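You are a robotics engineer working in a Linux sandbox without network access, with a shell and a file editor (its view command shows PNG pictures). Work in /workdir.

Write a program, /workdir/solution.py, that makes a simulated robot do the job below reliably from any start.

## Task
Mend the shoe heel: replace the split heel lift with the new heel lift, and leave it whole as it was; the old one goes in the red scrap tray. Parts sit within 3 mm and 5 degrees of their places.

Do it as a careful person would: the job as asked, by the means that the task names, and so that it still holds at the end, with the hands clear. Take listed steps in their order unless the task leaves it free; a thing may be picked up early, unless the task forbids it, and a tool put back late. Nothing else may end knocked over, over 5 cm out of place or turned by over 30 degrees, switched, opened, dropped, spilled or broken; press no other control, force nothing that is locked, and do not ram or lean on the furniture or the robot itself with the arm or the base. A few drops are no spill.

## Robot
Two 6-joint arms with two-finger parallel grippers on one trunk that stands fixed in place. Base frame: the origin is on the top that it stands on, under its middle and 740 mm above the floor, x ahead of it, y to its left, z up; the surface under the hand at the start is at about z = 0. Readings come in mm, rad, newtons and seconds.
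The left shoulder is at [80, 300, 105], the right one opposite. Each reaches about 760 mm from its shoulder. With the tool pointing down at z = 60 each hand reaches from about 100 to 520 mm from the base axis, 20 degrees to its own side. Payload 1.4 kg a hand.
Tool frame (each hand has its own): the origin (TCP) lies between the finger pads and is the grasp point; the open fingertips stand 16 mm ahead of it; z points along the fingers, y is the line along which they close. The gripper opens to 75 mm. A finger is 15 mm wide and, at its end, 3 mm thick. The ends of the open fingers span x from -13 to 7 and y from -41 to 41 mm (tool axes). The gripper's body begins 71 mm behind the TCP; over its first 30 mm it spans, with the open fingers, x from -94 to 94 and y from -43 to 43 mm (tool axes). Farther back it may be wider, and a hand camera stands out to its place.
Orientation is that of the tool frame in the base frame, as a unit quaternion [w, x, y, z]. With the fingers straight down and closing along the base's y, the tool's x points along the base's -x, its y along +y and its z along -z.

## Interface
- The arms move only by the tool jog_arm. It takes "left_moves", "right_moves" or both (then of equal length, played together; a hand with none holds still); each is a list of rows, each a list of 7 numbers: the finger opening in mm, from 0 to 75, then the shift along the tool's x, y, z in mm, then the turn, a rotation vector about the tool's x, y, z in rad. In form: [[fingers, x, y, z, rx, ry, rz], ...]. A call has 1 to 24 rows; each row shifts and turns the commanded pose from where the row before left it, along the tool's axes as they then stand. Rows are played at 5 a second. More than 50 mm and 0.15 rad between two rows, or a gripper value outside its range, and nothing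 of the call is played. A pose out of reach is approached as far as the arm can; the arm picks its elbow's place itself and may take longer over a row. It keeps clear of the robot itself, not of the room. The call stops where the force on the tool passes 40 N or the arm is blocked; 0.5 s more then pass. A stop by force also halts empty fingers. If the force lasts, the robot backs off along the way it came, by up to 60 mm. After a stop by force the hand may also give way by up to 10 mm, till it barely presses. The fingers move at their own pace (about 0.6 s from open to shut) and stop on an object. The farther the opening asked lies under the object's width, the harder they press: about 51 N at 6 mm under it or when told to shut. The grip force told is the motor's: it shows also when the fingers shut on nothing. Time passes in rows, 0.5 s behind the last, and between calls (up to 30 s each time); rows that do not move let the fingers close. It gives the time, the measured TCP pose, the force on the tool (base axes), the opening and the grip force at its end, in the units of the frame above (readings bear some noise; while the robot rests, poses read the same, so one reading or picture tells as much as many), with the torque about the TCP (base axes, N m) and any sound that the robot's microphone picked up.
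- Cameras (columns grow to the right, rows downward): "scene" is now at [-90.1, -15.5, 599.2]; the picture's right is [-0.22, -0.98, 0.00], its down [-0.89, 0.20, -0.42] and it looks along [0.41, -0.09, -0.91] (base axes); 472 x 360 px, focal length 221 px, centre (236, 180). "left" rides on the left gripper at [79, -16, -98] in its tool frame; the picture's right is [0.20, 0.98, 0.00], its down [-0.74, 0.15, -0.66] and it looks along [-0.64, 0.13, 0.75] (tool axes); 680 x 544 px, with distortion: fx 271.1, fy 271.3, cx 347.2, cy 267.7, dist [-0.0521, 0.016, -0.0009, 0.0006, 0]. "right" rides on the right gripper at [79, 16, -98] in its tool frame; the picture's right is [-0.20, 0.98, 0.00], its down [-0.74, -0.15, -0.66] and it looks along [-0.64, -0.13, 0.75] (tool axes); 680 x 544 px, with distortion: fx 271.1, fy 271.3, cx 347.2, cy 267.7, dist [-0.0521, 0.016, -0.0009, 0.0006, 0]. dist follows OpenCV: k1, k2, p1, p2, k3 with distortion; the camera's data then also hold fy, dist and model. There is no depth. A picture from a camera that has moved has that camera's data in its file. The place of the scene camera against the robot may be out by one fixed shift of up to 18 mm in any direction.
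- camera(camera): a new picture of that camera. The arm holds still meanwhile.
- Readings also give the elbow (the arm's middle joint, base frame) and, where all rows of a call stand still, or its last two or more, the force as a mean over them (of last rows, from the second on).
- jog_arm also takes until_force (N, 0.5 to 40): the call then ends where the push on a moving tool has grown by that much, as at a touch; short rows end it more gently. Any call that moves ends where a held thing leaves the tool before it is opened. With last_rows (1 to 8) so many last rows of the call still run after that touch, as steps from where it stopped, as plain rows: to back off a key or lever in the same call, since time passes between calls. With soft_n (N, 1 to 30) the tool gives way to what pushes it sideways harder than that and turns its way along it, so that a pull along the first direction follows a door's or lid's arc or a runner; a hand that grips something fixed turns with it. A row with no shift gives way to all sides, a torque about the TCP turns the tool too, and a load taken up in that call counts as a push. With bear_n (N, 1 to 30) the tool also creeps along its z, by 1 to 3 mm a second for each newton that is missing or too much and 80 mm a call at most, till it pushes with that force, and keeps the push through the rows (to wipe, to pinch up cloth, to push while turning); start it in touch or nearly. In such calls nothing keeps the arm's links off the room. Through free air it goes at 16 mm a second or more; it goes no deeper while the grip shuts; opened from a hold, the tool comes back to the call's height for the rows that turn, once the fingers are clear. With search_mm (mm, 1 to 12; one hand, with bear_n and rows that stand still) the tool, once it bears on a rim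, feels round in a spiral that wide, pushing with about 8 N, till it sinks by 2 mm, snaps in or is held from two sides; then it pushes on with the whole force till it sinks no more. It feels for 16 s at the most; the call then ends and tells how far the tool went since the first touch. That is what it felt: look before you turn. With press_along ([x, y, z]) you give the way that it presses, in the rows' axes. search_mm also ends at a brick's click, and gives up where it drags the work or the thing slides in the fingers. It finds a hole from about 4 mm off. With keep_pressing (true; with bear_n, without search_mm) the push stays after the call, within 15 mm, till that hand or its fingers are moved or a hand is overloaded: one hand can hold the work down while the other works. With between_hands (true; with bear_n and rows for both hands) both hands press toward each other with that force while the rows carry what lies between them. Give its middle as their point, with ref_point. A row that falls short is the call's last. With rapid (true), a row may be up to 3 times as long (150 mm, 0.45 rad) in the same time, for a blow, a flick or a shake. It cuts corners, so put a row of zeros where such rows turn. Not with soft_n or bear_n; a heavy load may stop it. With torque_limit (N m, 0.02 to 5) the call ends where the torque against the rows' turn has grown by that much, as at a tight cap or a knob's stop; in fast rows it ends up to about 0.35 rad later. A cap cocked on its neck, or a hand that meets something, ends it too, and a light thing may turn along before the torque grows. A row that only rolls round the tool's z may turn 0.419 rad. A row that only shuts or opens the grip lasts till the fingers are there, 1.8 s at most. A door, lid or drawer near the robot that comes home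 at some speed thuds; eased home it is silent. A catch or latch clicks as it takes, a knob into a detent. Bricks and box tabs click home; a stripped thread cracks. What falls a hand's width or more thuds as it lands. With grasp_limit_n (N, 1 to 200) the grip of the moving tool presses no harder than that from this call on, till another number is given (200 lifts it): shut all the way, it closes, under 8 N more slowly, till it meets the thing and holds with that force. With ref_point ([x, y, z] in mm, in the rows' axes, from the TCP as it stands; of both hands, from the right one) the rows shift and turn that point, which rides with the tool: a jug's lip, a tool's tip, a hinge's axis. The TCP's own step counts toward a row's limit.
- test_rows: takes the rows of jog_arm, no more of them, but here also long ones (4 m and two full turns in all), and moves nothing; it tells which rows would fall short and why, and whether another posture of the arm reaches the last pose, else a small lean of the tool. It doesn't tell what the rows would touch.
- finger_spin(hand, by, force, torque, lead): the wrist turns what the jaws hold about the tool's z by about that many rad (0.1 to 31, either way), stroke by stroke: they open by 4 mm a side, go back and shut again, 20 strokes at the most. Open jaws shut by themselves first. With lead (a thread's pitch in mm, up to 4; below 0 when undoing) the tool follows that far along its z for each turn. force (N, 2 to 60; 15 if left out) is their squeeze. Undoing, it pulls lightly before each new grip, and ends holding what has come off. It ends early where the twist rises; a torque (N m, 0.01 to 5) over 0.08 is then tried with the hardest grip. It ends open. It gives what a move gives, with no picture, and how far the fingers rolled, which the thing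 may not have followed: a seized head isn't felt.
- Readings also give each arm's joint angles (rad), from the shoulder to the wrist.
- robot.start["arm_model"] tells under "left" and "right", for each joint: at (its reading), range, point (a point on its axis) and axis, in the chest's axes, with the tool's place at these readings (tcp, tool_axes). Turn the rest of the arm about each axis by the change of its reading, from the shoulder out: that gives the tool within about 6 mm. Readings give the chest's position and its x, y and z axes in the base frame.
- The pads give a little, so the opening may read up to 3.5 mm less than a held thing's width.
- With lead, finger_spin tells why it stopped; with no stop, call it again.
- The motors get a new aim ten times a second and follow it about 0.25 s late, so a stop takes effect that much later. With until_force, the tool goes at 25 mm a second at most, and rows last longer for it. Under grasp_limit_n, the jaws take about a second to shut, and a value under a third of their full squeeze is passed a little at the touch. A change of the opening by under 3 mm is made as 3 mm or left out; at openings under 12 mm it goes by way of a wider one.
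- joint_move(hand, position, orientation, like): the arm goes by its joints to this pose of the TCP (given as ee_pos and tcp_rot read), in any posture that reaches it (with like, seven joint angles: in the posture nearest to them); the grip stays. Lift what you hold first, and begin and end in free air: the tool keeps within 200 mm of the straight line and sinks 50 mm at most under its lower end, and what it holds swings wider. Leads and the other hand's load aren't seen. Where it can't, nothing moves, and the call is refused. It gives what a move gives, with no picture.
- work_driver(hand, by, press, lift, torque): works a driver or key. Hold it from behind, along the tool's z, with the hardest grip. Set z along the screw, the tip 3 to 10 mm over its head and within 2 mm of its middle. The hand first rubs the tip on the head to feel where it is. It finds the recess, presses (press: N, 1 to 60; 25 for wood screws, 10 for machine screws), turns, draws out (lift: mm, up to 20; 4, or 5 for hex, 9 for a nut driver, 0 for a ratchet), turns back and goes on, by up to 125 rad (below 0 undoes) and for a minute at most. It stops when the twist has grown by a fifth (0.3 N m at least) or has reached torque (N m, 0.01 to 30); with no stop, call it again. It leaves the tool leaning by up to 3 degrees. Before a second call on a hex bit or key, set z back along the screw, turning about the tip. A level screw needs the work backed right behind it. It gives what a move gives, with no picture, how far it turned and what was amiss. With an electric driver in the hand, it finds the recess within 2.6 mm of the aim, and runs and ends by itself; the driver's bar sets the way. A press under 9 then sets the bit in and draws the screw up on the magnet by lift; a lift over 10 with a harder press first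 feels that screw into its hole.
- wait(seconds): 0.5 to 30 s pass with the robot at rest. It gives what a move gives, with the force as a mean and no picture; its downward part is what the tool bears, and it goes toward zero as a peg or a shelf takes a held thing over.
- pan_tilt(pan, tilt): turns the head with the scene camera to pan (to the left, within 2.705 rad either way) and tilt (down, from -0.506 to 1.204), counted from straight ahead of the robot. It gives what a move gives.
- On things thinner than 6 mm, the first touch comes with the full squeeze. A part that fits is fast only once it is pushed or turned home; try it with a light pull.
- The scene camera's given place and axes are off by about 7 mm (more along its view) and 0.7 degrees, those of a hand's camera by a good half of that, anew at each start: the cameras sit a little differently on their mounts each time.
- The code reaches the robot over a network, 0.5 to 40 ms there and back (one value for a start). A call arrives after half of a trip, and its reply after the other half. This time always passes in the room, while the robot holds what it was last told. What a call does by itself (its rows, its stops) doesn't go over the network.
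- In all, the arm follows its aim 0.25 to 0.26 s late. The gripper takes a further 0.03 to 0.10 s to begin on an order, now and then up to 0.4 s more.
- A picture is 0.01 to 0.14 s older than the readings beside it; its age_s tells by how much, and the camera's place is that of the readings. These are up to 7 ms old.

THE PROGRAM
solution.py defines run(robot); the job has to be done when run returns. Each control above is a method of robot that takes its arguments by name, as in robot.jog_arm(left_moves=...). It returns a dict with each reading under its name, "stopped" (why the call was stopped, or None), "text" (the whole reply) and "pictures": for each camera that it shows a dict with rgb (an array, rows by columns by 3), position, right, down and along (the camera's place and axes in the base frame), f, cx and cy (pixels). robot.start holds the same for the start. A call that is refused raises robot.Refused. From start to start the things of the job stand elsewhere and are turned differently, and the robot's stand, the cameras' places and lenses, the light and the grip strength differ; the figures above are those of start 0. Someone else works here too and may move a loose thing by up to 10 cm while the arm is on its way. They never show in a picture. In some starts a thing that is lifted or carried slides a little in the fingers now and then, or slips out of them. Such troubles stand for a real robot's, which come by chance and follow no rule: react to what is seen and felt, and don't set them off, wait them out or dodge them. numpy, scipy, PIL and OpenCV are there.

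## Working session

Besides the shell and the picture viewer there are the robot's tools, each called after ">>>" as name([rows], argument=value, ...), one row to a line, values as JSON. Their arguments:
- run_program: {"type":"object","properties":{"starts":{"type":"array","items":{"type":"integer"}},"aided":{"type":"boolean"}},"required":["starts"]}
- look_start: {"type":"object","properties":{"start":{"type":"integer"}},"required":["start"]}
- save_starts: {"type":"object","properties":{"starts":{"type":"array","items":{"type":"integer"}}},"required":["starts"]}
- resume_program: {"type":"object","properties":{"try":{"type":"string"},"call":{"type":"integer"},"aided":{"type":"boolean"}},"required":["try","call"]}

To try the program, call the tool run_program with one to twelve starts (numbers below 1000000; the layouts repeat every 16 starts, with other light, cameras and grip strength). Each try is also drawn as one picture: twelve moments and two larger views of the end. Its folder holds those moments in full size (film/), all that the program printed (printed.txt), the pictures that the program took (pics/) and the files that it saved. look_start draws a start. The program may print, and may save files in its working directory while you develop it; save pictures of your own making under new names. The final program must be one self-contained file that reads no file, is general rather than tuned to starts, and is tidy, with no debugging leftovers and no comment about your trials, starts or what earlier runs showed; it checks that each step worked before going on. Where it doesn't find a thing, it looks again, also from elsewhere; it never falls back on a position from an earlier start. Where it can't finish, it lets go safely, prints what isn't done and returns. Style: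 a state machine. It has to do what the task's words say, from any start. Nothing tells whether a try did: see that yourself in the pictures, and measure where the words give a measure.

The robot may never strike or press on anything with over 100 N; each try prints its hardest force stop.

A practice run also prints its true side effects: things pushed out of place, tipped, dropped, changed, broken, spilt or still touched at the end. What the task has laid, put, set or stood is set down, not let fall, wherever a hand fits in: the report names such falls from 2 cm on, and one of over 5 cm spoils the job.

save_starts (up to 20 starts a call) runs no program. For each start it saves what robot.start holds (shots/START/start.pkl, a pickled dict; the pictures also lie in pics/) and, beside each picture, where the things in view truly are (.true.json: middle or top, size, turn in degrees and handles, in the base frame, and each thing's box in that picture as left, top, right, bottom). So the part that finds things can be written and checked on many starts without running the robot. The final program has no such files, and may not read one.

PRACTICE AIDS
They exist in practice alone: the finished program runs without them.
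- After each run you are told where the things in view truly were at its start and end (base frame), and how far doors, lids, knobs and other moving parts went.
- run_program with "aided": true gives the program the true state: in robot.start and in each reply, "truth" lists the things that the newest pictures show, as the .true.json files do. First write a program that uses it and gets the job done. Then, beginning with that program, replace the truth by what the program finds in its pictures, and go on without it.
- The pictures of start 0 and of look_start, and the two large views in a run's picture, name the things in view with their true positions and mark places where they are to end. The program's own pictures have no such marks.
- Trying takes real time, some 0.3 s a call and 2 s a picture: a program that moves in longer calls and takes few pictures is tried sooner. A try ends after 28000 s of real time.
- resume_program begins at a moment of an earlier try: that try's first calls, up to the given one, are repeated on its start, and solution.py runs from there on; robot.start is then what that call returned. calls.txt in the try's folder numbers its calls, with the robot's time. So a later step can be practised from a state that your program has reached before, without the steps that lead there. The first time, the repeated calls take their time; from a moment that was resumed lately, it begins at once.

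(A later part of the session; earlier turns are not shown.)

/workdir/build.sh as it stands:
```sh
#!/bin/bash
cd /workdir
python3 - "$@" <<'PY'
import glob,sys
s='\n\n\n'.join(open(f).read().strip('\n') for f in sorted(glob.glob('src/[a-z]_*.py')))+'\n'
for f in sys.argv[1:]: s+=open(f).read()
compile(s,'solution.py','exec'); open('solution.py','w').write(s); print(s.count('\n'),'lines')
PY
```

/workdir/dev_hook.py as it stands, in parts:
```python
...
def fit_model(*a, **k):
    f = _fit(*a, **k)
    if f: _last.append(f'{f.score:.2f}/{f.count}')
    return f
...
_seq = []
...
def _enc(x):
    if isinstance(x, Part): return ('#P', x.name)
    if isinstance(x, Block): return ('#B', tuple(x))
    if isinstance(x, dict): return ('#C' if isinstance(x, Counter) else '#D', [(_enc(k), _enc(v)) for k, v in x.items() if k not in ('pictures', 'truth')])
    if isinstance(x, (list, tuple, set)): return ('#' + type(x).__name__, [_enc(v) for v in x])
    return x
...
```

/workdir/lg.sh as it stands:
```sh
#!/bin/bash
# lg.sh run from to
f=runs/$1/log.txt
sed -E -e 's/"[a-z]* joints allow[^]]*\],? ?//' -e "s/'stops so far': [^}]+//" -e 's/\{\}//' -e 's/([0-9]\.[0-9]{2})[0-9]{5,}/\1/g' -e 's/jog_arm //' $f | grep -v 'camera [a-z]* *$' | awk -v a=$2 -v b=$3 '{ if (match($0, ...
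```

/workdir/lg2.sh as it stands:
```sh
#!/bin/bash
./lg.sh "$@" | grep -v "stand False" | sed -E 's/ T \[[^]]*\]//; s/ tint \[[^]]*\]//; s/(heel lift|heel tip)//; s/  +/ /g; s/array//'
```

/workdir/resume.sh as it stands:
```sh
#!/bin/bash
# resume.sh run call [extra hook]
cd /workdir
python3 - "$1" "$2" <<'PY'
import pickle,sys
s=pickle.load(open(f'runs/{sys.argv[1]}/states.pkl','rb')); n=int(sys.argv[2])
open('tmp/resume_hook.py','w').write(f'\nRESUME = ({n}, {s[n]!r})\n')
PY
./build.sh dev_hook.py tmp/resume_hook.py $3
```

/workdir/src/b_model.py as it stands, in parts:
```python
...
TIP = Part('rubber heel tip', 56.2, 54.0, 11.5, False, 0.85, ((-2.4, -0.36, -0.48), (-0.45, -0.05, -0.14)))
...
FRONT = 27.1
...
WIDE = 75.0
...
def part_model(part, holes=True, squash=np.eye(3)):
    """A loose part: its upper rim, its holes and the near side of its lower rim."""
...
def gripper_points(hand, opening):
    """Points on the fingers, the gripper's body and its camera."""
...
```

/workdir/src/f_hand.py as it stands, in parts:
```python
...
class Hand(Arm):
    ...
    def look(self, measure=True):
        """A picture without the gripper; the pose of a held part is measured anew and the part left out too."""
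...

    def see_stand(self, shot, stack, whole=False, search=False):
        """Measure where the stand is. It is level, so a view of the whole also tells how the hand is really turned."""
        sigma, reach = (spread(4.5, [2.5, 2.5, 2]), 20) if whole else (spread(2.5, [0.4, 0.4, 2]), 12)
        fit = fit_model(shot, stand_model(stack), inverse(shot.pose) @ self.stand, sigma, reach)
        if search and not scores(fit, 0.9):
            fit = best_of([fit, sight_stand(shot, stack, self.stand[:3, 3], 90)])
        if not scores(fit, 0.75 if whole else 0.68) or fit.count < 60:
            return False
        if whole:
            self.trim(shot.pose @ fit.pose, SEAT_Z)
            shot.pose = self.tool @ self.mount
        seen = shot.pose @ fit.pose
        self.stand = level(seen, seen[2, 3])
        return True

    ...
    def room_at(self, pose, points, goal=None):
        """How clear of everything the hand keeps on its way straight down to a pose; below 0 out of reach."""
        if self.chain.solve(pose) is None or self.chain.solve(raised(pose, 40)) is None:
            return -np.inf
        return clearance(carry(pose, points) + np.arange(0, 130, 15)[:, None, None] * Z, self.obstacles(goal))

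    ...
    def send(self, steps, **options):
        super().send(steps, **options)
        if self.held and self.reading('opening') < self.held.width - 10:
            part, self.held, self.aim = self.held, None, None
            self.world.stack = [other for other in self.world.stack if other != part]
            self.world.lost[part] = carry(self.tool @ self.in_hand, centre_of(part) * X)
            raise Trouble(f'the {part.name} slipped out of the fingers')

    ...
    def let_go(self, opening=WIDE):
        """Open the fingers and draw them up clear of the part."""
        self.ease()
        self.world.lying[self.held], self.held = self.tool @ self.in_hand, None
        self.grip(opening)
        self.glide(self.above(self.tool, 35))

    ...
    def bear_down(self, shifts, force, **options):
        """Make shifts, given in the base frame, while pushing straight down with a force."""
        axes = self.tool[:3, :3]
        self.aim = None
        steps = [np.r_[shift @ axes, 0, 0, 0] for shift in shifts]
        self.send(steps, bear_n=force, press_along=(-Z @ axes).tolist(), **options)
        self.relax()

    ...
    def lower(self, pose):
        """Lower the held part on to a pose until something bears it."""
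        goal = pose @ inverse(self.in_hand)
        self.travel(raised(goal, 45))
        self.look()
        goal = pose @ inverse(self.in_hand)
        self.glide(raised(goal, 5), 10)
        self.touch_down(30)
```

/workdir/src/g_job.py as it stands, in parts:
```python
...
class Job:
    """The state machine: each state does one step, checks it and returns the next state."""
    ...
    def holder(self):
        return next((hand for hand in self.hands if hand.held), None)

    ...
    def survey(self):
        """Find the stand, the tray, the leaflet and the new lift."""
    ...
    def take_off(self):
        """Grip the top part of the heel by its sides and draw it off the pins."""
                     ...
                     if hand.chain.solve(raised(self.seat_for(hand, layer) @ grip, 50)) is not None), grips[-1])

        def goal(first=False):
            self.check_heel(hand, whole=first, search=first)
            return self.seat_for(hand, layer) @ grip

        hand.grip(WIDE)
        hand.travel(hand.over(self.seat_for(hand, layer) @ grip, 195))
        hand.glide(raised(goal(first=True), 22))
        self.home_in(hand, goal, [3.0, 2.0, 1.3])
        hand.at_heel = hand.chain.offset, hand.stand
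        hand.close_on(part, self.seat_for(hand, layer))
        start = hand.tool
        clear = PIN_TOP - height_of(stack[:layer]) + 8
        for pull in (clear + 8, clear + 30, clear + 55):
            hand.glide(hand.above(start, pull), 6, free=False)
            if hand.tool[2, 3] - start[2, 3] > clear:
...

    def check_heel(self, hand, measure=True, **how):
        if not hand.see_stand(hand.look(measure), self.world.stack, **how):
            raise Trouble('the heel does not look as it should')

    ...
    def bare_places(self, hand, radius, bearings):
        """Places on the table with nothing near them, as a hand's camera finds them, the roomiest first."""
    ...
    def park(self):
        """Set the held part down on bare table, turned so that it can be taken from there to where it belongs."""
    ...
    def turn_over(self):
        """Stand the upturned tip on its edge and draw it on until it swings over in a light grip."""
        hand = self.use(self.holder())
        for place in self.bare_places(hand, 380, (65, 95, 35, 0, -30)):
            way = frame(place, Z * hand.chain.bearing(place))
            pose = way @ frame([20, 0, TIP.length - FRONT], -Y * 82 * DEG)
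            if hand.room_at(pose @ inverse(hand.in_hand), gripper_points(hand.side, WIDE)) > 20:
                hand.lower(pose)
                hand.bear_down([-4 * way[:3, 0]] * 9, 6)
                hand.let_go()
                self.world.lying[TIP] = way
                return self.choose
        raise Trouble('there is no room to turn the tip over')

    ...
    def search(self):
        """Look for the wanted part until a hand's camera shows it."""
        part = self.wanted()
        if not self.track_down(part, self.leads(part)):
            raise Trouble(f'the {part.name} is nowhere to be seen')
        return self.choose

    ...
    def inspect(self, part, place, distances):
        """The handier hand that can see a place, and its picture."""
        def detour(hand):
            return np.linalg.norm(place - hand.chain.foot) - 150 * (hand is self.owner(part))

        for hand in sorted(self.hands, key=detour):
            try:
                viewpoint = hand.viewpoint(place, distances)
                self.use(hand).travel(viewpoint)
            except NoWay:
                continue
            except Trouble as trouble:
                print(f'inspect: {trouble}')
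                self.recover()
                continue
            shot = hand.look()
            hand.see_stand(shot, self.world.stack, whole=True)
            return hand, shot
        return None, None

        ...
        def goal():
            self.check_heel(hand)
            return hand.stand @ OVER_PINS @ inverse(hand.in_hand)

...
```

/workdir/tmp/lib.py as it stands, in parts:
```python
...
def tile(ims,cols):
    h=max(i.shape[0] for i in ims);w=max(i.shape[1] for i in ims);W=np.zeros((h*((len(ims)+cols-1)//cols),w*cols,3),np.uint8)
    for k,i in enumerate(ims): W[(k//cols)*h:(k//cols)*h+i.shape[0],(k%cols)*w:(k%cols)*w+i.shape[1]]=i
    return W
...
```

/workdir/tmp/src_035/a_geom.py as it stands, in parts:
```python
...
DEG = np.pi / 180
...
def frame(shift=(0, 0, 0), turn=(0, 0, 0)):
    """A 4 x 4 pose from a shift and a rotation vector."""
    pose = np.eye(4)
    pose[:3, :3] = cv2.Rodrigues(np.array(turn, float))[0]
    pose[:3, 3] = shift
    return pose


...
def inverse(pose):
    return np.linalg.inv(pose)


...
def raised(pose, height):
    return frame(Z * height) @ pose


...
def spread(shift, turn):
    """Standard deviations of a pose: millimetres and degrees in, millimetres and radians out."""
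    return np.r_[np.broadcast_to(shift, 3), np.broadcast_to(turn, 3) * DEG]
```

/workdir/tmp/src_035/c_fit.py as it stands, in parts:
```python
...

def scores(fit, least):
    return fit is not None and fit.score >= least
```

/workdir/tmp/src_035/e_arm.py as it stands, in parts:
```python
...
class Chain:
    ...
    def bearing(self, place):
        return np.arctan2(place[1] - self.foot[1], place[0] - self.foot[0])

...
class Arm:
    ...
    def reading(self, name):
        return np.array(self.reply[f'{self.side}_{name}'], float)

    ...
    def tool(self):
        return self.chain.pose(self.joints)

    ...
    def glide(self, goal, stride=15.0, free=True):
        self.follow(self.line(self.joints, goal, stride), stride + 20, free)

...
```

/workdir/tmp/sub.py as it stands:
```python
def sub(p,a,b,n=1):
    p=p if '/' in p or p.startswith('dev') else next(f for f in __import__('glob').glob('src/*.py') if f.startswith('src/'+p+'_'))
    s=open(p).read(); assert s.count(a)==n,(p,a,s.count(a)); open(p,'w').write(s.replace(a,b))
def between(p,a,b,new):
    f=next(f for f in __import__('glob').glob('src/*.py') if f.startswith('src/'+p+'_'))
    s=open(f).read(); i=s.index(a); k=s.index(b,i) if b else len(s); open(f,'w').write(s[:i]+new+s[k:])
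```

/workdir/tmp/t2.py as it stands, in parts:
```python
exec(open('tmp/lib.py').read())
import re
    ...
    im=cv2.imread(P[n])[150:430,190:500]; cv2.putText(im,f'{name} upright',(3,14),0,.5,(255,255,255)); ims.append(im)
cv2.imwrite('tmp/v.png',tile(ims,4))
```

```bash
cd /workdir && ./lg2.sh 038_start104 325 392 | grep -v "approach err" | cut -c1-190 | grep -v "^ inspect"; python3 - <<'EOF'
exec(open('tmp/lib.py').read())
fs=[f for f in sorted(glob.glob('runs/038_start104/pics/*left.png')) if '/000' not in f]
print([os.path.basename(f) for f in fs[:24]])
ims=[]
for f in fs[4:10]+fs[16:19]:
    im=cv2.resize(cv2.imread(f),None,fx=.55,fy=.55); cv2.putText(im,os.path.basename(f),(3,14),0,.5,(255,255,255)); ims.append(im)
cv2.imwrite('tmp/v.png',tile(ims,3))
EOF
```

```text
== pick_up rubber t=0 #325
 #326 503.6 left 4 [166.1, 576.8, 86.7] F [-0.59, -2.54, -1.21] g 75.0 0.0 
 sighted 0.98/72 [(0.98, [174.0, 565.0, 15.0], 3)]
 tracked rubber True [173.8 564.6 15. ]
 grips left [(22.0, 188, 0, -25), (19.0, 136, 0, 15), (18.5, 133, 0, 20), (18.5, 139, 0, 10)]
 grips right []
 #328 506.6 left 10 [200.4, 572.8, 62.6] F [-2.56, -2.72, -0.49] g 75.0 0.1 
 part rubber 0.98/88 0.99/52 (([177.3, 564.6, 16.3]), 19, 0, [-1.10, -0.20, -0.28])
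 #330 508.0 left 4 [202.1, 571.7, 32.3] F [0.71, -0.36, 1.09] g 75.0 0.0 
 part rubber 0.99/52 (([177.1, 566.4, 15.7]), 19, 1, [-1.13, -0.20, -0.27])
 #332 509.4 left 4 [201.8, 572.1, 16.2] F [0.78, 0.22, 2.26] g 75.0 0.1 
 part rubber 0.99/52 (([177.1, 568.3, 15.8]), 19, 2, [-1.15, -0.18, -0.27])
 #334 510.8 left 4 [201.7, 575.4, 16.0] F [0.68, 0.09, 1.3] g 75.0 0.1 
 part rubber 0.99/52 (([176.7, 568.2, 16. ]), 19, 2, [-1.13, -0.20, -0.25])
 #336 512.7 left 3 [202.1, 574.8, 15.7] F [1.89, 1.03, 4.08] g 50.4 58.0 
 #337 514.4 left 6 [204.0, 576.6, 52.0] F [-0.11, -0.13, -1.92] g 50.4 57.7 
 held rubber 0.95/52 tips [19.4 -0.5 5.3] rot [-0.6 24.4 -0.2]
== turn_over rubber t=514.4 #338
 #339 518.4 left 16 [226.3, 650.7, 167.8] F [-0.06, -0.09, -2.01] g 50.4 57.8 
 held rubber 0.93/52 tips [19.4 -0.5 5.5] rot [-0.4 23.3 -0.4]
 #341 524.0 left 24 [148.6, 671.6, 92.9] F [0.7, 1.7, -0.2] g 50.4 58.2 
 #342 525.3 left 4 [146.6, 669.0, 83.3] F [0.76, -0.16, 0.98] g 50.4 58.1 
 held rubber 0.99/52 tips [19.4 -0.6 6. ] rot [-0.2 23.5 -0.3]
 #344 526.1 joint_move left 0 [147.3, 669.2, 83.9] F [0.3, 1.2, -0.5] g 50.4 57.5 
 #345 527.8 left 6 [145.0, 675.8, 63.8] F [-0.39, -3.16, 6.92] g 50.4 57.6 
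 #346 528.6 joint_move left 0 [146.4, 675.9, 64.6] F [-1.0, -2.0, 2.1] g 50.4 57.6 
 #347 530.1 left 5 [147.2, 681.7, 63.0] F [-0.6, -3.5, 6.92] g 50.4 57.7 
 push (12,) 11.9 lag [ 0. 35. 27. 11. 2. 1.]
 #348 532.4 left 9 [142.0, 659.4, 62.8] F [1.7, 3.3, 3.8] g 50.4 57.7 
 #349 533.1 joint_move left 0 [142.8, 660.0, 63.5] F [0.2, -0.5, 0.8] g 50.4 57.1 
 #350 534.2 left 3 [143.6, 660.0, 63.7] F [0.19, -0.4, 0.47] g 50.4 58.2 
 #351 535.6 left 3 [143.5, 660.0, 63.8] F [-0.04, 0.05, 0.1] g 75.0 0.1 
 #352 537.3 left 6 [145.3, 661.8, 100.7] F [-0.45, 0.51, -2.05] g 75.0 0.0 
== pick_up rubber t=537.3 #352
 #353 540.0 left 11 [126.5, 677.2, 66.8] F [-0.21, -3.49, -1.1] g 75.0 0.1 
 sighted 0.60/63 0.55/68 [(0.6, [162.0, 687.0, -0.0], 11), (0.55, [132.0, 698.0, -5.0], 17)]
 tracked rubber False 
== search rubber t=540.0 #354
 #355 541.3 left 3 [131.4, 679.2, 67.9] F [-1.08, -4.08, -1.3] g 75.0 0.0 
 sighted 0.62/62 [(0.62, [165.0, 689.0, -1.0], 10)]
 #357 543.8 left 9 [-14.4, 580.0, 172.1] F [-0.57, 1.9, 1.05] g 75.0 0.0 
 sighted 0.78/70 0.89/72 0.61/74 0.83/70 [(0.89, [94.0, 300.0, -1.0], 0), (0.83, [242.0, 95.0, 0.0], 2), (0.78, [77.0, -296.0, -0.0], 2), (0.61, [129.0, -347.0, -0.0], 2)]
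 sighted 0.79/69 0.78/70 0.80/69 0.84/70 [(0.84, [241.0, 86.0, -0.0], 1), (0.8, [93.0, -307.0, -1.0], 0), (0.79, [99.0, -329.0, 1.0], 1), (0.78, [92.0, 292.0, 0.0], 1)]
 #362 550.4 left 12 [226.0, 682.1, 66.1] F [-1.26, -3.79, -1.02] g 75.0 0.1 
 sighted 0.73/66 [(0.73, [127.0, 657.0, -3.0], 24)]
 #364 552.6 left 8 [38.4, 670.8, 62.6] F [-0.1, 4.32, 0.26] g 75.0 0.0 
 sighted 0.99/63 [(0.99, [135.0, 627.0, 18.0], 2)]
 tracked rubber True [135.2 627.1 17.8]
== pick_up rubber t=552.6 #365
 #366 553.6 joint_move left 0 [38.2, 669.9, 61.6] F [1.1, 1.8, 0.7] g 75.0 0.1 
 #367 555.3 left 6 [125.0, 634.5, 83.5] F [0.67, 3.38, 0.63] g 75.0 0.0 
 sighted 0.98/66 [(0.98, [138.0, 636.0, 18.0], 3)]
 tracked rubber True [138.3 636. 17.8]
 grips left [(19.0, 149, 180, 15), (18.5, 140, 180, 20), (18.5, 159, 180, 10), (18.0, 133, 180, 25)]
 grips right []
 #369 557.4 left 5 [135.6, 628.2, 67.8] F [0.6, 2.43, 0.66] g 75.0 0.1 
 part rubber 0.81/82 0.99/66 (([140.4, 639.5, 18.9]), -113, 3, [-1.0, -0.20, -0.28])
 #371 559.0 left 5 [139.2, 628.2, 34.5] F [0.1, 0.21, 1.19] g 75.0 0.1 
 part rubber 0.98/66 (([140.2, 640.4, 17.9]), -113, 3, [-1.21, -0.20, -0.28])
 #373 560.4 left 4 [137.4, 626.8, 20.1] F [-0.54, -0.14, 4.84] g 75.0 0.1 
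 part rubber 0.97/66 (([139.4, 641.7, 17.7]), -112, 3, [-1.38, -0.20, -0.28])
 #375 561.7 left 4 [139.5, 631.4, 20.4] F [-0.49, -0.97, 3.2] g 75.0 0.1 
 part rubber 0.96/66 (([138.6, 641. , 17.4]), -112, 2, [-1.34, -0.20, -0.28])
 #377 563.1 left 3 [140.2, 631.7, 19.8] F [-0.22, -1.62, 6.4] g 50.4 57.1 
 #378 564.8 left 6 [141.5, 633.5, 58.6] F [0.22, -0.04, -1.96] g 50.4 57.6 
 held rubber 0.92/66 tips [6.2 0.6 5.1] rot [ 23.5 0.2 177.9]
== park rubber t=564.8 #379
 #380 567.9 left 12 [186.4, 559.9, 171.1] F [-0.6, 0.44, -1.82] g 50.4 57.2 
 held rubber 0.88/66 tips [6.7 0.7 5.3] rot [ 23.8 0.3 178.4]
 #382 573.6 left 24 [198.1, 580.4, 58.2] F [-1.8, -2.9, -1.9] g 50.4 57.6 
 #383 576.1 left 10 [212.3, 587.1, 47.0] F [0.13, 0.06, 0.97] g 50.4 57.7 
 held rubber 0.93/66 tips [6.3 0.7 5.1] rot [ -24.2 0.1 -177.6]
 #385 577.9 left 6 [210.7, 583.5, 19.3] F [-1.52, -0.37, 15.58] g 50.4 57.1 
 !! Trouble('the left hand met something') 
== recover rubber t=577.9 #385
 #386 578.6 joint_move left 0 [210.2, 583.4, 20.5] F [-1.1, -0.3, 5.2] g 50.4 57.2 
 #387 580.2 left 6 [211.1, 585.8, 64.1] F [-0.06, 0.41, -1.61] g 0.0 38.9 {'stopped': 'stopped in row 6 (left hand): the held thing left the tool; the commanded pose is now the 
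 !! Trouble('the rubber slipped out of the fingers') 
== recover rubber t=580.2 #387
 #388 580.9 joint_move left 0 [211.6, 586.5, 63.2] F [-0.2, 0.5, -0.2] g 0.0 38.9 
 #389 582.4 left 3 [211.5, 586.6, 63.3] F [0.17, -0.21, -0.12] g 75.0 0.1 
 #390 584.3 left 7 [212.5, 588.6, 104.3] F [-0.31, -0.95, -1.52] g 75.0 0.2 
== search rubber t=584.3 #390
 #391 587.9 left 15 [209.9, 588.8, 67.5] F [0.48, -0.09, 1.16] g 75.0 0.0 
 sighted 0.98/67 [(0.98, [207.0, 585.0, 15.0], 3)]
 tracked rubber True [207.4 584.7 15.1]
== pick_up rubber t=587.9 #392
['369_left.png', '371_left.png', '373_left.png', '375_left.png', '377_left.png', '379_left.png', '382_left.png', '384_left.png', '387_left.png', '399_left.png', '401_left.png', '408_left.png', '410_left.png', '413_left.png', '415_left.png', '417_left.png', '419_left.png', '421_left.png', '424_left.png', '426_left.png', '430_left.png', '438_left.png', '440_left.png', '442_left.png']
```

```bash
cd /workdir && python3 - <<'EOF'
import glob,re,numpy as np
for pat in ('runs/028_*','runs/030_*','runs/032_*','runs/036_*','runs/033_*'):
    zs=[];F=[]
    for d in sorted(glob.glob(pat)):
        st=None; z=[]
        for l in open(d+'/log.txt'):
            if l.startswith('=='): st=l.split()[1]; name=l.split()[2]
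            m=re.search(r'part (sound|rubber).*?array\(\[(.*?)\]',l)
            if m and st=='pick_up':
                v=[float(x) for x in m[2].split(',')]
                if v[2]<60: z.append(v[2])
        if z: zs.append((d.split('start')[1],round(np.median(z))))
    print(pat,zs)
EOF
grep -h "met something" runs/0[23]*/printed.txt | sort | uniq -c; grep "stand True" runs/033_start104/log.txt | awk '{for(i=1;i<=NF;i++) if($i=="off") print $(i+1),$(i+2),$(i+3),$(i+4),$(i+5),$(i+6),$(i+7)}' | uniq | cut -c1-50 | tr '\n' ';'; grep -h "stand True" runs/038_start104/log.txt | head -2
```

```text
runs/028_* [('32', 3), ('33', 1), ('35', -1), ('36', -2), ('37', -1), ('39', 0), ('40', 0), ('41', 1), ('44', -3), ('45', 0), ('46', 4), ('47', 2)]
runs/030_* [('50', 1), ('53', 0), ('54', -2), ('55', 0), ('56', 0), ('58', -1), ('60', -3), ('61', 1), ('66', 1), ('67', 1), ('76', -1)]
runs/032_* [('112', 0), ('113', 1), ('114', 1), ('115', -1), ('116', -2), ('117', -1), ('118', -2), ('119', 1), ('120', 0), ('121', 0), ('124', -4), ('125', 2)]
runs/036_* [('140', -1), ('141', 2), ('142', 4), ('143', 2), ('144', 0), ('145', 2), ('146', 1), ('147', 0), ('148', 1), ('149', 0), ('150', 0), ('151', 1)]
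runs/033_* [('100', 0), ('102', -1), ('103', -1), ('104', 15), ('97', 1)]
      2 park: the left hand met something
      1 pick_up: the left hand met something
[ 0. -0.1 -0.2 2.6 0.6 0.1];[0. 0.1 0.2 4.3 0.6 0.4] ;[ 0. 0. -0. 4.1 1.8 0.4];[ 0. -0.1 -0.2 2.9 0.1 0.4];[ 0. -0.3 -0.1 1.6 0.8 0.;[ 0. 0.3 1. 2.5 -0.7 0.3];[ 0. -0. 0.1 0.4 -0.3 0.4];[ 0. -0.1 -0.2 2.9 0.1 0.4];[ 0. -1.5 -2.3 3.7 0.8 0.4];[ 0. -0.1 -0.2 2.9 0.1 0.4];      stand True 0.96/140 [242.9 165.3 102.5] -95.2 off [ 0.  -0.1 -0.2  2.9  0.1  0.4] held@stand [-1.9 -0.1 73.3] [ 0.  -0.6  0.8]
      stand True 0.96/140 [242.9 165.3 102.5] -95.2 off [ 0.  -0.1 -0.2  2.9  0.1  0.4] held@stand [-1.8 -0.1 73.2] [-0.1 -0.7  0.6]
```

```bash
cd /workdir && python3 - <<'EOF'
import glob,re,numpy as np
rows=[]
for d in sorted(glob.glob('runs/03[236]_*')):
    L=open(d+'/log.txt').read().split('\n'); prev={}; tool=None
    for i,l in enumerate(L):
        m=re.search(r'#\d+ [\d.]+ \w+ (left|right) \d+ \[(.*?)\]',l)
        if m: side=m[1]; tool=np.array(m[2].split(','),float)
        m=re.search(r'stand True (?:.* )?([\d.]+)/(\d+) \[(.*?)\] (\S+) off \[(.*?)\]',l)
        if m:
            off=np.array(m[5].split(),float); p=np.array(m[3].split(),float)
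            if 'inspect' in L[i+1] and side in prev:
                rows.append((float(m[1]),int(m[2]),np.linalg.norm(p-tool),np.abs(off-prev[side][0])[1:3].max(),np.linalg.norm(p-prev[side][1]),float(m[4])+90,d[5:]))
            prev[side]=off,p
rows.sort(key=lambda r:-r[3]); print(len(rows))
for r in rows[:16]: print('%.2f n%d d%.0f doff%.1f dp%.0f yaw%.0f %s'%r)
a=np.array([r[:6] for r in rows]); 
for lo,hi in ((0.75,.8),(.8,.85),(.85,.9),(.9,1.1)):
    k=(a[:,0]>=lo)&(a[:,0]<hi); print(lo,k.sum(),np.percentile(a[k,3],[50,90,100]),np.percentile(a[k,2],[10,50,90]).round())
EOF
```

```text
162
0.76 n83 d121 doff2.1 dp8 yaw-4 033_start104
0.83 n80 d259 doff1.5 dp8 yaw-2 033_start106
0.85 n107 d116 doff1.2 dp17 yaw-5 033_start104
0.90 n96 d109 doff0.9 dp13 yaw-5 033_start104
0.95 n73 d195 doff0.8 dp3 yaw-2 033_start106
0.82 n111 d280 doff0.6 dp4 yaw0 033_start99
0.84 n145 d91 doff0.6 dp3 yaw1 033_start99
0.82 n126 d110 doff0.6 dp11 yaw-6 032_start120
0.75 n79 d111 doff0.6 dp2 yaw-1 033_start106
0.96 n80 d124 doff0.6 dp7 yaw-2 033_start106
0.86 n145 d87 doff0.6 dp2 yaw1 033_start99
0.82 n110 d275 doff0.6 dp3 yaw0 033_start99
0.93 n116 d117 doff0.5 dp12 yaw-6 032_start120
0.94 n83 d86 doff0.5 dp5 yaw1 033_start105
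0.95 n114 d90 doff0.5 dp4 yaw0 033_start105
0.82 n109 d122 doff0.5 dp1 yaw-0 033_start99
0.75 6 [0.15 1.35 2.1 ] [116. 133. 164.]
0.8 25 [0.4 0.6 1.5] [ 92. 176. 276.]
0.85 29 [0.2 0.5 1.2] [ 90. 120. 208.]
0.9 102 [0.1 0.4 0.9] [ 93. 117. 177.]
```

```bash
cd /workdir && python3 - <<'EOF'
import glob,re,numpy as np
rows=[]
for d in sorted(glob.glob('runs/03[0236]_*')+glob.glob('runs/02[78]_*')):
    if not glob.glob(d+'/log.txt'): continue
    first=False
    for l in open(d+'/log.txt'):
        if l.startswith('== take_off'): first=l.split()[2]
        m=re.search(r'stand (True|False) (.*?) \[',l)
        if m and first:
            f=[x.split('/') for x in m[2].split()]; rows.append((max(float(a) for a,b in f[-3:]) if f else 0,m[1],first,d[5:])); first=False
rows.sort(); print(len(rows),rows[:8])
EOF
```

```text
210 [(0.82, 'True', 'sound', '030_start59'), (0.82, 'True', 'split', '027_start25'), (0.83, 'True', 'split', '033_start105'), (0.85, 'True', 'split', '027_start21'), (0.86, 'True', 'sound', '030_start53'), (0.86, 'True', 'split', '030_start53'), (0.86, 'True', 'split', '032_start121'), (0.86, 'True', 'split', '036_start141')]
```

```bash
cd /workdir && python3 - <<'PY'
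exec(open('tmp/sub.py').read())
sub('f','def see_stand(self, shot, stack, whole=False, search=False):','def see_stand(self, shot, stack, least=0.68, whole=False, search=False):')
sub('f','scores(fit, 0.75 if whole else 0.68)','scores(fit, least)')
sub('f','self.glide(raised(goal, 5), 10)','self.glide(raised(goal, 5), 10, free=False)')
sub('g','''        def goal(first=False):
            self.check_heel(hand, whole=first, search=first)
''','''        def goal(**how):
            self.check_heel(hand, **how)
''')
sub('g','goal(first=True)','goal(least=0.75, whole=True, search=True)')
sub('g','hand.see_stand(shot, self.world.stack, whole=True)','hand.see_stand(shot, self.world.stack, least=0.84, whole=True)')
sub('g','''    def check_heel(self, hand, measure=True, **how):
        if not hand.see_stand(hand.look(measure), self.world.stack, **how):''','''    def check_heel(self, hand, **how):
        if not hand.see_stand(hand.look(), self.world.stack, **how):''')
sub('g','frame([20, 0, TIP.length - FRONT]','frame([30, 0, TIP.length - FRONT]')
sub('g','self.world.lying[TIP] = way\n','self.world.lying[TIP] = way @ frame(-40 * X)\n')
sub('g','until it swings over in a light grip','until it swings over between the fingers')
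PY
grep -n "check_heel(" src/*.py; cat > tmp/flip_hook.py <<'EOF'

_holes0 = shows_holes; _to = Job.turn_over; _flips = []
def shows_holes(shot, part, pose):
    fit = fit_model(shot, part_model(part._replace(holes=True)), inverse(shot.pose) @ pose, spread(2, 2), 3)
    _seq.append(f'(m{fit.marks:.2f})'); return _holes0(shot, part, pose) or not _flips
def turn_over(self):
    out = _to(self); _flips.append(1)
    t = self.robot.r.camera(camera='scene').get('truth', []) + self.robot.r.camera(camera='left').get('truth', []); self.robot.n += 2
    _seq.append(str([(np.round(x['centre'] - self.world.lying[TIP][:3, 3]).tolist(), x.get('tilt')) for x in t if x['name'] == TIP.name and 'centre' in x][:1])); return out
Job.turn_over = turn_over
def FIRST(job):
    job.wanted = lambda: TIP
    job.survey(); job.take_off()
    job.park(); state = job.choose
    for k in range(24):
        try: state = state()
        except Trouble as t: print(t); state = job.recover
        if state.__name__ == 'put_on': print('READY'); break
    if job.holder(): job.park()
_own0 = _own
def _own(o): return _enc({k: v for k, v in vars(o).items() if k not in ('robot', 'world', 'chain', 'left', 'right', 'hands', 'head_views', 'survey', 'wanted')})
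EOF
./build.sh dev_hook.py tmp/flip_hook.py
```

```text
src/g_job.py:185:            self.check_heel(hand, **how)
src/g_job.py:205:        self.check_heel(hand)
src/g_job.py:208:    def check_heel(self, hand, **how):
src/g_job.py:434:        self.check_heel(hand)
src/g_job.py:442:            self.check_heel(hand)
src/g_job.py:476:            self.check_heel(hand)
1784 lines
```

>>> run_program(starts=[152,153,154,155,156,157,158,159], aided=true)

```text
start 152: the program ran to its end; ended at 564 s after 329 calls; force stops 0; side effects: none; picture: runs/039_start152/film.png
truly, at the start (base frame, mm): new heel lift middle [171.0, 220.0, 12.0], turned 117.0 degrees; sound heel lift middle [250.0, 171.0, 120.0], turned -90.0 degrees; rubber heel tip middle [250.0, 170.0, 132.0], turned -90.0 degrees; split heel lift middle [250.0, 171.0, 108.0], turned -90.0 degrees; red scrap tray top [320.0, -200.0, 4.0], turned -90.0 degrees; leaflet middle [551.0, 323.0, 133.0], turned -109.0 degrees; red scrap tray middle [320.0, -200.0, 15.0], turned -90.0 degrees; lift board middle [310.0, 400.0, 8.0], turned -90.0 degrees; mended loafer middle [578.0, -287.0, 44.0], turned -82.0 degrees; narrow heel lift middle [312.0, 450.0, 22.0], turned 0.0 degrees; mended loafer middle [682.0, -273.0, 44.0], turned -82.0 degrees
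truly, at the end (base frame, mm): new heel lift middle [171.0, 220.0, 12.0], turned 117.0 degrees; sound heel lift middle [250.0, 171.0, 120.0], turned -90.0 degrees; rubber heel tip middle [327.0, 646.0, 28.0], turned 145.0 degrees; split heel lift middle [250.0, 171.0, 108.0], turned -90.0 degrees; red scrap tray top [320.0, -200.0, 4.0], turned -90.0 degrees; narrow heel lift middle [312.0, 450.0, 22.0], turned 0.0 degrees; lift board middle [310.0, 400.0, 8.0], turned -90.0 degrees; leaflet middle [551.0, 323.0, 133.0], turned -109.0 degrees
the rubber heel tip is nowhere to be seen
the rubber heel tip is nowhere to be seen
survey:rubber#0 take_off:rubber#10 park:rubber#22 pick_up:rubber#32 (m0.06) park:rubber#45 pick_up:rubber#55 (m0.12) turn_over:rubber#70 [([43.0, 42.0, 28.0], 90)] pick_up:rubber#84 search:rubber#86! recover:rubber#164 search:rubber#167! recover:rubber#249 search:rubber#252 (m0.51) pick_up:rubber#276 search:rubber#278 (m0.14) pick_up:rubber#327

start 153: the program ran to its end; ended at 752 s after 416 calls; force stops 0; side effects: none; picture: runs/039_start153/film.png
truly, at the start (base frame, mm): new heel lift middle [215.0, 220.0, 6.0], turned -91.0 degrees; sound heel lift middle [250.0, 21.0, 120.0], turned -90.0 degrees; rubber heel tip middle [250.0, 20.0, 132.0], turned -90.0 degrees; split heel lift middle [250.0, 21.0, 108.0], turned -90.0 degrees; red scrap tray top [320.0, -350.0, 4.0], turned -90.0 degrees; narrow heel lift middle [312.0, 300.0, 22.0], turned 0.0 degrees; lift board middle [310.0, 250.0, 8.0], turned -90.0 degrees; red scrap tray middle [320.0, -350.0, 15.0], turned -90.0 degrees; leaflet middle [635.0, 338.0, 133.0], turned -87.0 degrees; mended loafer middle [578.0, -437.0, 44.0], turned -82.0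 degrees; mended loafer middle [682.0, -423.0, 44.0], turned -82.0 degrees
truly, at the end (base frame, mm): new heel lift middle [215.0, 220.0, 6.0], turned -91.0 degrees; sound heel lift middle [250.0, 21.0, 120.0], turned -90.0 degrees; rubber heel tip middle [417.0, 491.0, 27.0], turned 111.0 degrees; split heel lift middle [250.0, 21.0, 108.0], turned -90.0 degrees; red scrap tray top [320.0, -350.0, 4.0], turned -90.0 degrees
the rubber heel tip is nowhere to be seen
the rubber heel tip is nowhere to be seen
the rubber heel tip is nowhere to be seen
survey:rubber#0 take_off:rubber#10 park:rubber#28 pick_up:rubber#38 (m0.07) park:rubber#49 pick_up:rubber#59 (m0.12) turn_over:rubber#76 [([19.0, 47.0, 27.0], 90)] pick_up:rubber#95 search:rubber#97! recover:rubber#183 search:rubber#186 (m0.11) pick_up:rubber#239 search:rubber#241! recover:rubber#323 search:rubber#326! recover:rubber#413

start 154: the program crashed; ended at 39 s after 25 calls; force stops 0; side effects: none; picture: runs/039_start154/film.png
truly, at the start (base frame, mm): new heel lift middle [403.0, 280.0, 6.0], turned -179.0 degrees; sound heel lift middle [250.0, 71.0, 120.0], turned -90.0 degrees; rubber heel tip middle [250.0, 70.0, 132.0], turned -90.0 degrees; split heel lift middle [250.0, 71.0, 108.0], turned -90.0 degrees; red scrap tray top [320.0, -300.0, 4.0], turned -90.0 degrees; red scrap tray middle [320.0, -300.0, 15.0], turned -90.0 degrees; narrow heel lift middle [312.0, 350.0, 22.0], turned 0.0 degrees; lift board middle [310.0, 300.0, 8.0], turned -90.0 degrees; leaflet middle [568.0, 348.0, 133.0], turned -96.0 degrees; mended loafer middle [578.0, -387.0, 44.0], turned -82.0 degrees; mended loafer middle [682.0, -373.0, 44.0], turned -82.0 degrees
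truly, at the end (base frame, mm): new heel lift middle [403.0, 280.0, 6.0], turned -179.0 degrees; sound heel lift middle [249.0, 71.0, 120.0], turned -90.0 degrees; rubber heel tip middle [318.0, 165.0, 6.0], turned -43.0 degrees; split heel lift middle [249.0, 71.0, 108.0], turned -90.0 degrees; red scrap tray top [320.0, -300.0, 4.0], turned -90.0 degrees; lift board middle [310.0, 300.0, 8.0], turned -90.0 degrees; narrow heel lift middle [311.0, 350.0, 22.0], turned 0.0 degrees; leaflet middle [568.0, 348.0, 133.0], turned -96.0 degrees
survey:rubber#0 take_off:rubber#10 park:rubber#24!
Traceback (most recent call last):
  File "solution.py", line 1761, in run
    try: FIRST(job) if FIRST else job.run()
         ~~~~~^^^^^
  File "solution.py", line 1777, in FIRST
    job.park(); state = job.choose
    ~~~~~~~~^^
  File "solution.py", line 1728, in w
    try: return f(self)
                ~^^^^^^
  File "solution.py", line 1381, in park
    for place in self.bare_places(hand, radius, bearings):
                 ~~~~~~~~~~~~~~~~^^^^^^^^^^^^^^^^^^^^^^^^
  File "solution.py", line 1370, in bare_places
    hand.travel(hand.around(radius, bearing, 185, 15 * DEG))
    ~~~~~~~~~~~^^^^^^^^^^^^^^^^^^^^^^^^^^^^^^^^^^^^^^^^^^^^^
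  File "solution.py", line 1061, in travel
    self.follow([b for a, b in zip([start] + way, way) if np.abs(b - a).max() > 0.002] or [end])
    ~~~~~~~~~~~^^^^^^^^^^^^^^^^^^^^^^^^^^^^^^^^^^^^^^^^^^^^^^^^^^^^^^^^^^^^^^^^^^^^^^^^^^^^^^^^^
  File "solution.py", line 815, in follow
    self.command(np.clip(aims, *(self.chain.stops + [[0.005], [-0.005]])), stride)
    ~~~~~~~~~~~~^^^^^^^^^^^^^^^^^^^^^^^^^^^^^^^^^^^^^^^^^^^^^^^^^^^^^^^^^^^^^^^^^^
  File "solution.py", line 802, in command
    self.jog(steps[first:first + 24])
    ~~~~~~~~^^^^^^^^^^^^^^^^^^^^^^^^^
  File "solution.py", line 782, in jog
    self.send(steps)
    ~~~~~~~~~^^^^^^^
  File "solution.py", line 1090, in send
    raise Trouble(f'the {part.name} slipped out of the fingers')
<run_path>.Trouble: the rubber heel tip slipped out of the fingers

start 155: the program ran to its end; ended at 715 s after 388 calls; force stops 0; side effects: none; picture: runs/039_start155/film.png
truly, at the start (base frame, mm): new heel lift middle [343.0, 168.0, 11.0], turned -6.0 degrees; sound heel lift middle [250.0, 71.0, 120.0], turned -90.0 degrees; rubber heel tip middle [250.0, 70.0, 132.0], turned -90.0 degrees; split heel lift middle [250.0, 71.0, 108.0], turned -90.0 degrees; red scrap tray top [320.0, -300.0, 4.0], turned -90.0 degrees; red scrap tray middle [320.0, -300.0, 15.0], turned -90.0 degrees; narrow heel lift middle [307.0, 344.0, 22.0], turned -6.0 degrees; lift board middle [300.0, 294.0, 8.0], turned -96.0 degrees; leaflet middle [550.0, 328.0, 133.0], turned -86.0 degrees; mended loafer middle [578.0, -387.0, 44.0], turned -82.0 degrees; mended loafer middle [682.0, -373.0, 44.0], turned -82.0 degrees
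truly, at the end (base frame, mm): new heel lift middle [343.0, 168.0, 11.0], turned -6.0 degrees; sound heel lift middle [250.0, 71.0, 120.0], turned -90.0 degrees; rubber heel tip middle [304.0, 653.0, 27.0], turned 140.0 degrees; split heel lift middle [250.0, 71.0, 108.0], turned -90.0 degrees; red scrap tray top [320.0, -300.0, 4.0], turned -90.0 degrees; narrow heel lift middle [307.0, 344.0, 22.0], turned -6.0 degrees; lift board middle [300.0, 294.0, 8.0], turned -96.0 degrees
the rubber heel tip is nowhere to be seen
the rubber heel tip is nowhere to be seen
the rubber heel tip is nowhere to be seen
survey:rubber#0 take_off:rubber#10 park:rubber#23 pick_up:rubber#33 (m0.09) park:rubber#44 pick_up:rubber#54 (m0.11) turn_over:rubber#69 [([11.0, 58.0, 27.0], 90)] pick_up:rubber#84 search:rubber#86 (m0.24) pick_up:rubber#111 search:rubber#116! recover:rubber#201 search:rubber#204! recover:rubber#293 search:rubber#296! recover:rubber#385

start 156: the program ran to its end; ended at 704 s after 411 calls; force stops 0; side effects: none; picture: runs/039_start156/film.png
truly, at the start (base frame, mm): new heel lift middle [248.0, 52.0, 6.0], turned 112.0 degrees; sound heel lift middle [200.0, -29.0, 120.0], turned -90.0 degrees; rubber heel tip middle [200.0, -30.0, 132.0], turned -90.0 degrees; split heel lift middle [200.0, -29.0, 108.0], turned -90.0 degrees; red scrap tray top [270.0, -400.0, 4.0], turned -90.0 degrees; leaflet middle [526.0, 205.0, 133.0], turned -95.0 degrees; narrow heel lift middle [262.0, 250.0, 22.0], turned 0.0 degrees; lift board middle [260.0, 200.0, 8.0], turned -90.0 degrees; red scrap tray middle [270.0, -400.0, 15.0], turned -90.0 degrees; mended loafer middle [528.0, -487.0, 44.0], turned -82.0 degrees; mended loafer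 middle [632.0, -473.0, 44.0], turned -82.0 degrees
truly, at the end (base frame, mm): new heel lift middle [248.0, 52.0, 6.0], turned 112.0 degrees; sound heel lift middle [200.0, -29.0, 120.0], turned -90.0 degrees; rubber heel tip middle [432.0, 458.0, 27.0], turned -62.0 degrees; split heel lift middle [200.0, -29.0, 108.0], turned -90.0 degrees; red scrap tray top [270.0, -400.0, 4.0], turned -90.0 degrees; red scrap tray middle [270.0, -400.0, 15.0], turned -90.0 degrees
the rubber heel tip is nowhere to be seen
the rubber heel tip is nowhere to be seen
the rubber heel tip is nowhere to be seen
survey:rubber#0 take_off:rubber#10 park:rubber#25 pick_up:rubber#36 (m0.10) park:rubber#50 pick_up:rubber#61 (m0.20) turn_over:rubber#84 [([53.0, -8.0, 27.0], 90)] pick_up:rubber#106 search:rubber#108! recover:rubber#190 search:rubber#193! recover:rubber#272 search:rubber#275 (m0.16) pick_up:rubber#325 search:rubber#327! recover:rubber#408

start 157: the program ran to its end; ended at 286 s after 196 calls; force stops 0; side effects: none; picture: runs/039_start157/film.png
truly, at the start (base frame, mm): new heel lift middle [326.0, 24.0, 12.0], turned 56.0 degrees; sound heel lift middle [250.0, 71.0, 120.0], turned -90.0 degrees; rubber heel tip middle [250.0, 70.0, 132.0], turned -90.0 degrees; split heel lift middle [250.0, 71.0, 108.0], turned -90.0 degrees; red scrap tray top [320.0, -300.0, 4.0], turned -90.0 degrees; narrow heel lift middle [312.0, 350.0, 22.0], turned 0.0 degrees; red scrap tray middle [320.0, -300.0, 15.0], turned -90.0 degrees; lift board middle [310.0, 300.0, 8.0], turned -90.0 degrees; leaflet middle [543.0, 341.0, 133.0], turned -88.0 degrees; mended loafer middle [578.0, -387.0, 44.0], turned -82.0 degrees; mended loafer middle [682.0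, -373.0, 44.0], turned -82.0 degrees
truly, at the end (base frame, mm): sound heel lift middle [250.0, 71.0, 120.0], turned -90.0 degrees; split heel lift middle [250.0, 71.0, 108.0], turned -90.0 degrees; red scrap tray top [320.0, -300.0, 4.0], turned -90.0 degrees; narrow heel lift middle [312.0, 350.0, 22.0], turned 0.0 degrees; red scrap tray middle [320.0, -300.0, 15.0], turned -90.0 degrees; lift board middle [310.0, 300.0, 8.0], turned -90.0 degrees
the rubber heel tip is not where it was
the rubber heel tip is not where it was
survey:rubber#0 take_off:rubber#10 park:rubber#23 pick_up:rubber#33 (m0.11) park:rubber#46 pick_up:rubber#56 (m0.14) turn_over:rubber#67 [([19.0, 68.0, 27.0], 90)] pick_up:rubber#81 search:rubber#83 (m0.20) pick_up:rubber#163 (m0.27)! recover:rubber#167 pick_up:rubber#170 search:rubber#172 (m0.24) pick_up:rubber#187 (m0.18)! recover:rubber#191 pick_up:rubber#194

start 158: the program ran to its end; ended at 159 s after 116 calls; force stops 0; side effects: none; picture: runs/039_start158/film.png
truly, at the start (base frame, mm): new heel lift middle [339.0, 242.0, 6.0], turned 54.0 degrees; sound heel lift middle [250.0, 171.0, 120.0], turned -90.0 degrees; rubber heel tip middle [250.0, 170.0, 132.0], turned -90.0 degrees; split heel lift middle [250.0, 171.0, 108.0], turned -90.0 degrees; red scrap tray top [320.0, -200.0, 4.0], turned -90.0 degrees; red scrap tray middle [320.0, -200.0, 15.0], turned -90.0 degrees; lift board middle [310.0, 400.0, 8.0], turned -90.0 degrees; mended loafer middle [578.0, -287.0, 44.0], turned -82.0 degrees; narrow heel lift middle [312.0, 450.0, 22.0], turned 0.0 degrees; leaflet middle [622.0, 354.0, 133.0], turned -100.0 degrees; mended loafer middle [682.0, -273.0, 44.0], turned -82.0 degrees
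truly, at the end (base frame, mm): new heel lift middle [339.0, 242.0, 6.0], turned 54.0 degrees; sound heel lift middle [250.0, 171.0, 120.0], turned -90.0 degrees; rubber heel tip middle [166.0, 558.0, 6.0], turned 64.0 degrees; split heel lift middle [250.0, 171.0, 108.0], turned -90.0 degrees; red scrap tray top [320.0, -200.0, 4.0], turned -90.0 degrees; narrow heel lift middle [312.0, 450.0, 22.0], turned 0.0 degrees; lift board middle [310.0, 400.0, 8.0], turned -90.0 degrees
READY
survey:rubber#0 take_off:rubber#10 park:rubber#25 pick_up:rubber#35 (m0.09) park:rubber#46 pick_up:rubber#56 (m0.14) turn_over:rubber#76 [([24.0, 38.0, 6.0], 0)] pick_up:rubber#92 (m0.33) park:rubber#107

start 159: the program crashed; ended at 48 s after 29 calls; force stops 0; side effects: none; picture: runs/039_start159/film.png
truly, at the start (base frame, mm): new heel lift middle [286.0, 200.0, 6.0], turned -168.0 degrees; sound heel lift middle [250.0, 71.0, 120.0], turned -90.0 degrees; rubber heel tip middle [250.0, 70.0, 132.0], turned -90.0 degrees; split heel lift middle [250.0, 71.0, 108.0], turned -90.0 degrees; red scrap tray top [320.0, -300.0, 4.0], turned -90.0 degrees; red scrap tray middle [320.0, -300.0, 15.0], turned -90.0 degrees; leaflet middle [554.0, 362.0, 133.0], turned -73.0 degrees; lift board middle [289.0, 351.0, 8.0], turned -58.0 degrees; narrow heel lift middle [264.0, 394.0, 22.0], turned 32.0 degrees; mended loafer middle [578.0, -387.0, 44.0], turned -82.0 degrees; mended loafer middle [682.0, -373.0, 44.0], turned -82.0 degrees
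truly, at the end (base frame, mm): new heel lift middle [286.0, 200.0, 6.0], turned -168.0 degrees; sound heel lift middle [250.0, 71.0, 120.0], turned -90.0 degrees; rubber heel tip middle [194.0, 556.0, 14.0], turned 48.0 degrees; split heel lift middle [250.0, 71.0, 108.0], turned -90.0 degrees; red scrap tray top [320.0, -300.0, 4.0], turned -90.0 degrees; narrow heel lift middle [264.0, 394.0, 22.0], turned 32.0 degrees; lift board middle [289.0, 351.0, 8.0], turned -58.0 degrees; leaflet middle [554.0, 362.0, 133.0], turned -73.0 degrees
survey:rubber#0 take_off:rubber#10 park:rubber#25!
Traceback (most recent call last):
  File "solution.py", line 1761, in run
    try: FIRST(job) if FIRST else job.run()
         ~~~~~^^^^^
  File "solution.py", line 1777, in FIRST
    job.park(); state = job.choose
    ~~~~~~~~^^
  File "solution.py", line 1728, in w
    try: return f(self)
                ~^^^^^^
  File "solution.py", line 1386, in park
    hand.lower(pose)
    ~~~~~~~~~~^^^^^^
  File "solution.py", line 1138, in lower
    self.travel(raised(goal, 45))
    ~~~~~~~~~~~^^^^^^^^^^^^^^^^^^
  File "solution.py", line 1061, in travel
    self.follow([b for a, b in zip([start] + way, way) if np.abs(b - a).max() > 0.002] or [end])
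    ~~~~~~~~~~~^^^^^^^^^^^^^^^^^^^^^^^^^^^^^^^^^^^^^^^^^^^^^^^^^^^^^^^^^^^^^^^^^^^^^^^^^^^^^^^^^
  File "solution.py", line 815, in follow
    self.command(np.clip(aims, *(self.chain.stops + [[0.005], [-0.005]])), stride)
    ~~~~~~~~~~~~^^^^^^^^^^^^^^^^^^^^^^^^^^^^^^^^^^^^^^^^^^^^^^^^^^^^^^^^^^^^^^^^^^
  File "solution.py", line 802, in command
    self.jog(steps[first:first + 24])
    ~~~~~~~~^^^^^^^^^^^^^^^^^^^^^^^^^
  File "solution.py", line 782, in jog
    self.send(steps)
    ~~~~~~~~~^^^^^^^
  File "solution.py", line 1090, in send
    raise Trouble(f'the {part.name} slipped out of the fingers')
<run_path>.Trouble: the rubber heel tip slipped out of the fingers
```

```bash
cd /workdir && ./lg2.sh 039_start155 69 84 | cut -c1-150; cat > tmp/exp.py <<'EOF'

def _tr(job, tag):
    t = job.robot.r.camera(camera='left').get('truth', []); job.robot.n += 1
    h = job.left
    print(tag, [(np.round(x['centre']).tolist(), x.get('tilt')) for x in t if x['name'] == TIP.name and 'centre' in x][:1], h.tool[:3, 3], h.reading('ft_force'), h.reading('grasp_force'), h.reading('opening'))
def FIRST(job):
    hand = job.left
    for place in job.bare_places(hand, 380, (65, 95, 35, 0, -30)):
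        way = frame(place, Z * hand.chain.bearing(place))
        pose = way @ frame([30, 0, TIP.length - FRONT], -Y * 82 * DEG)
        if hand.room_at(pose @ inverse(hand.in_hand), gripper_points(hand.side, WIDE)) > 20: break
    hand.lower(pose); _tr(job, 'down')
    hand.send(np.zeros((5, 6)), grasp_limit_n=8); _tr(job, 'light')
    for k in range(4):
        hand.bear_down([-4 * way[:3, 0]] * 4, 5); _tr(job, 'drag')
    hand.let_go(); _tr(job, 'free')
EOF
./resume.sh 039_start155 69 tmp/exp.py
```

```text
== turn_over rubber t=100.7 #69
 #70 105.5 left 20 [227.8, 650.5, 183.9] F [-1.66, -3.08, -2.29] g 50.8 52.6 
 held rubber 0.95/52 tips [19.9 -0.5 5.5] rot [-0.5 23.6 0.5]
 #72 111.2 left 24 [331.1, 637.4, 111.4] F [0.8, 2.6, -0.1] g 50.8 52.4 
 #73 112.5 left 4 [333.7, 635.4, 104.8] F [-0.05, 0.05, 1.16] g 50.8 53.0 
 held rubber 0.95/52 tips [19.8 -0.5 5.9] rot [-0.4 23. 0.5]
 #75 113.4 joint_move left 0 [333.0, 636.1, 105.1] F [0.2, -0.3, -0.4] g 50.8 52.3 
 #76 115.3 left 7 [334.4, 635.6, 68.3] F [-0.66, 0.37, 1.43] g 50.8 52.0 
 #77 116.9 left 5 [336.6, 639.1, 65.6] F [-1.72, -1.57, 4.71] g 50.8 52.8 
 push (12,) 9.4 lag [ 3. 32. 25. -21. 5. 2.]
 #78 119.2 left 9 [324.4, 625.3, 65.0] F [3.2, 3.5, 2.1] g 50.8 51.9 
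 #79 120.0 joint_move left 0 [324.9, 625.7, 66.1] F [-1.1, -0.5, 0.8] g 50.8 52.3 
 #80 121.1 left 3 [324.8, 625.9, 66.3] F [0.06, -0.12, -0.71] g 50.8 52.8 
 #81 122.5 left 3 [324.8, 625.8, 66.3] F [0.38, 0.22, 0.09] g 74.9 0.0 
 #82 124.2 left 6 [324.8, 625.2, 102.4] F [0.59, -0.31, -2.01] g 74.9 0.1 
== pick_up rubber t=124.2 #84
1781 lines
```

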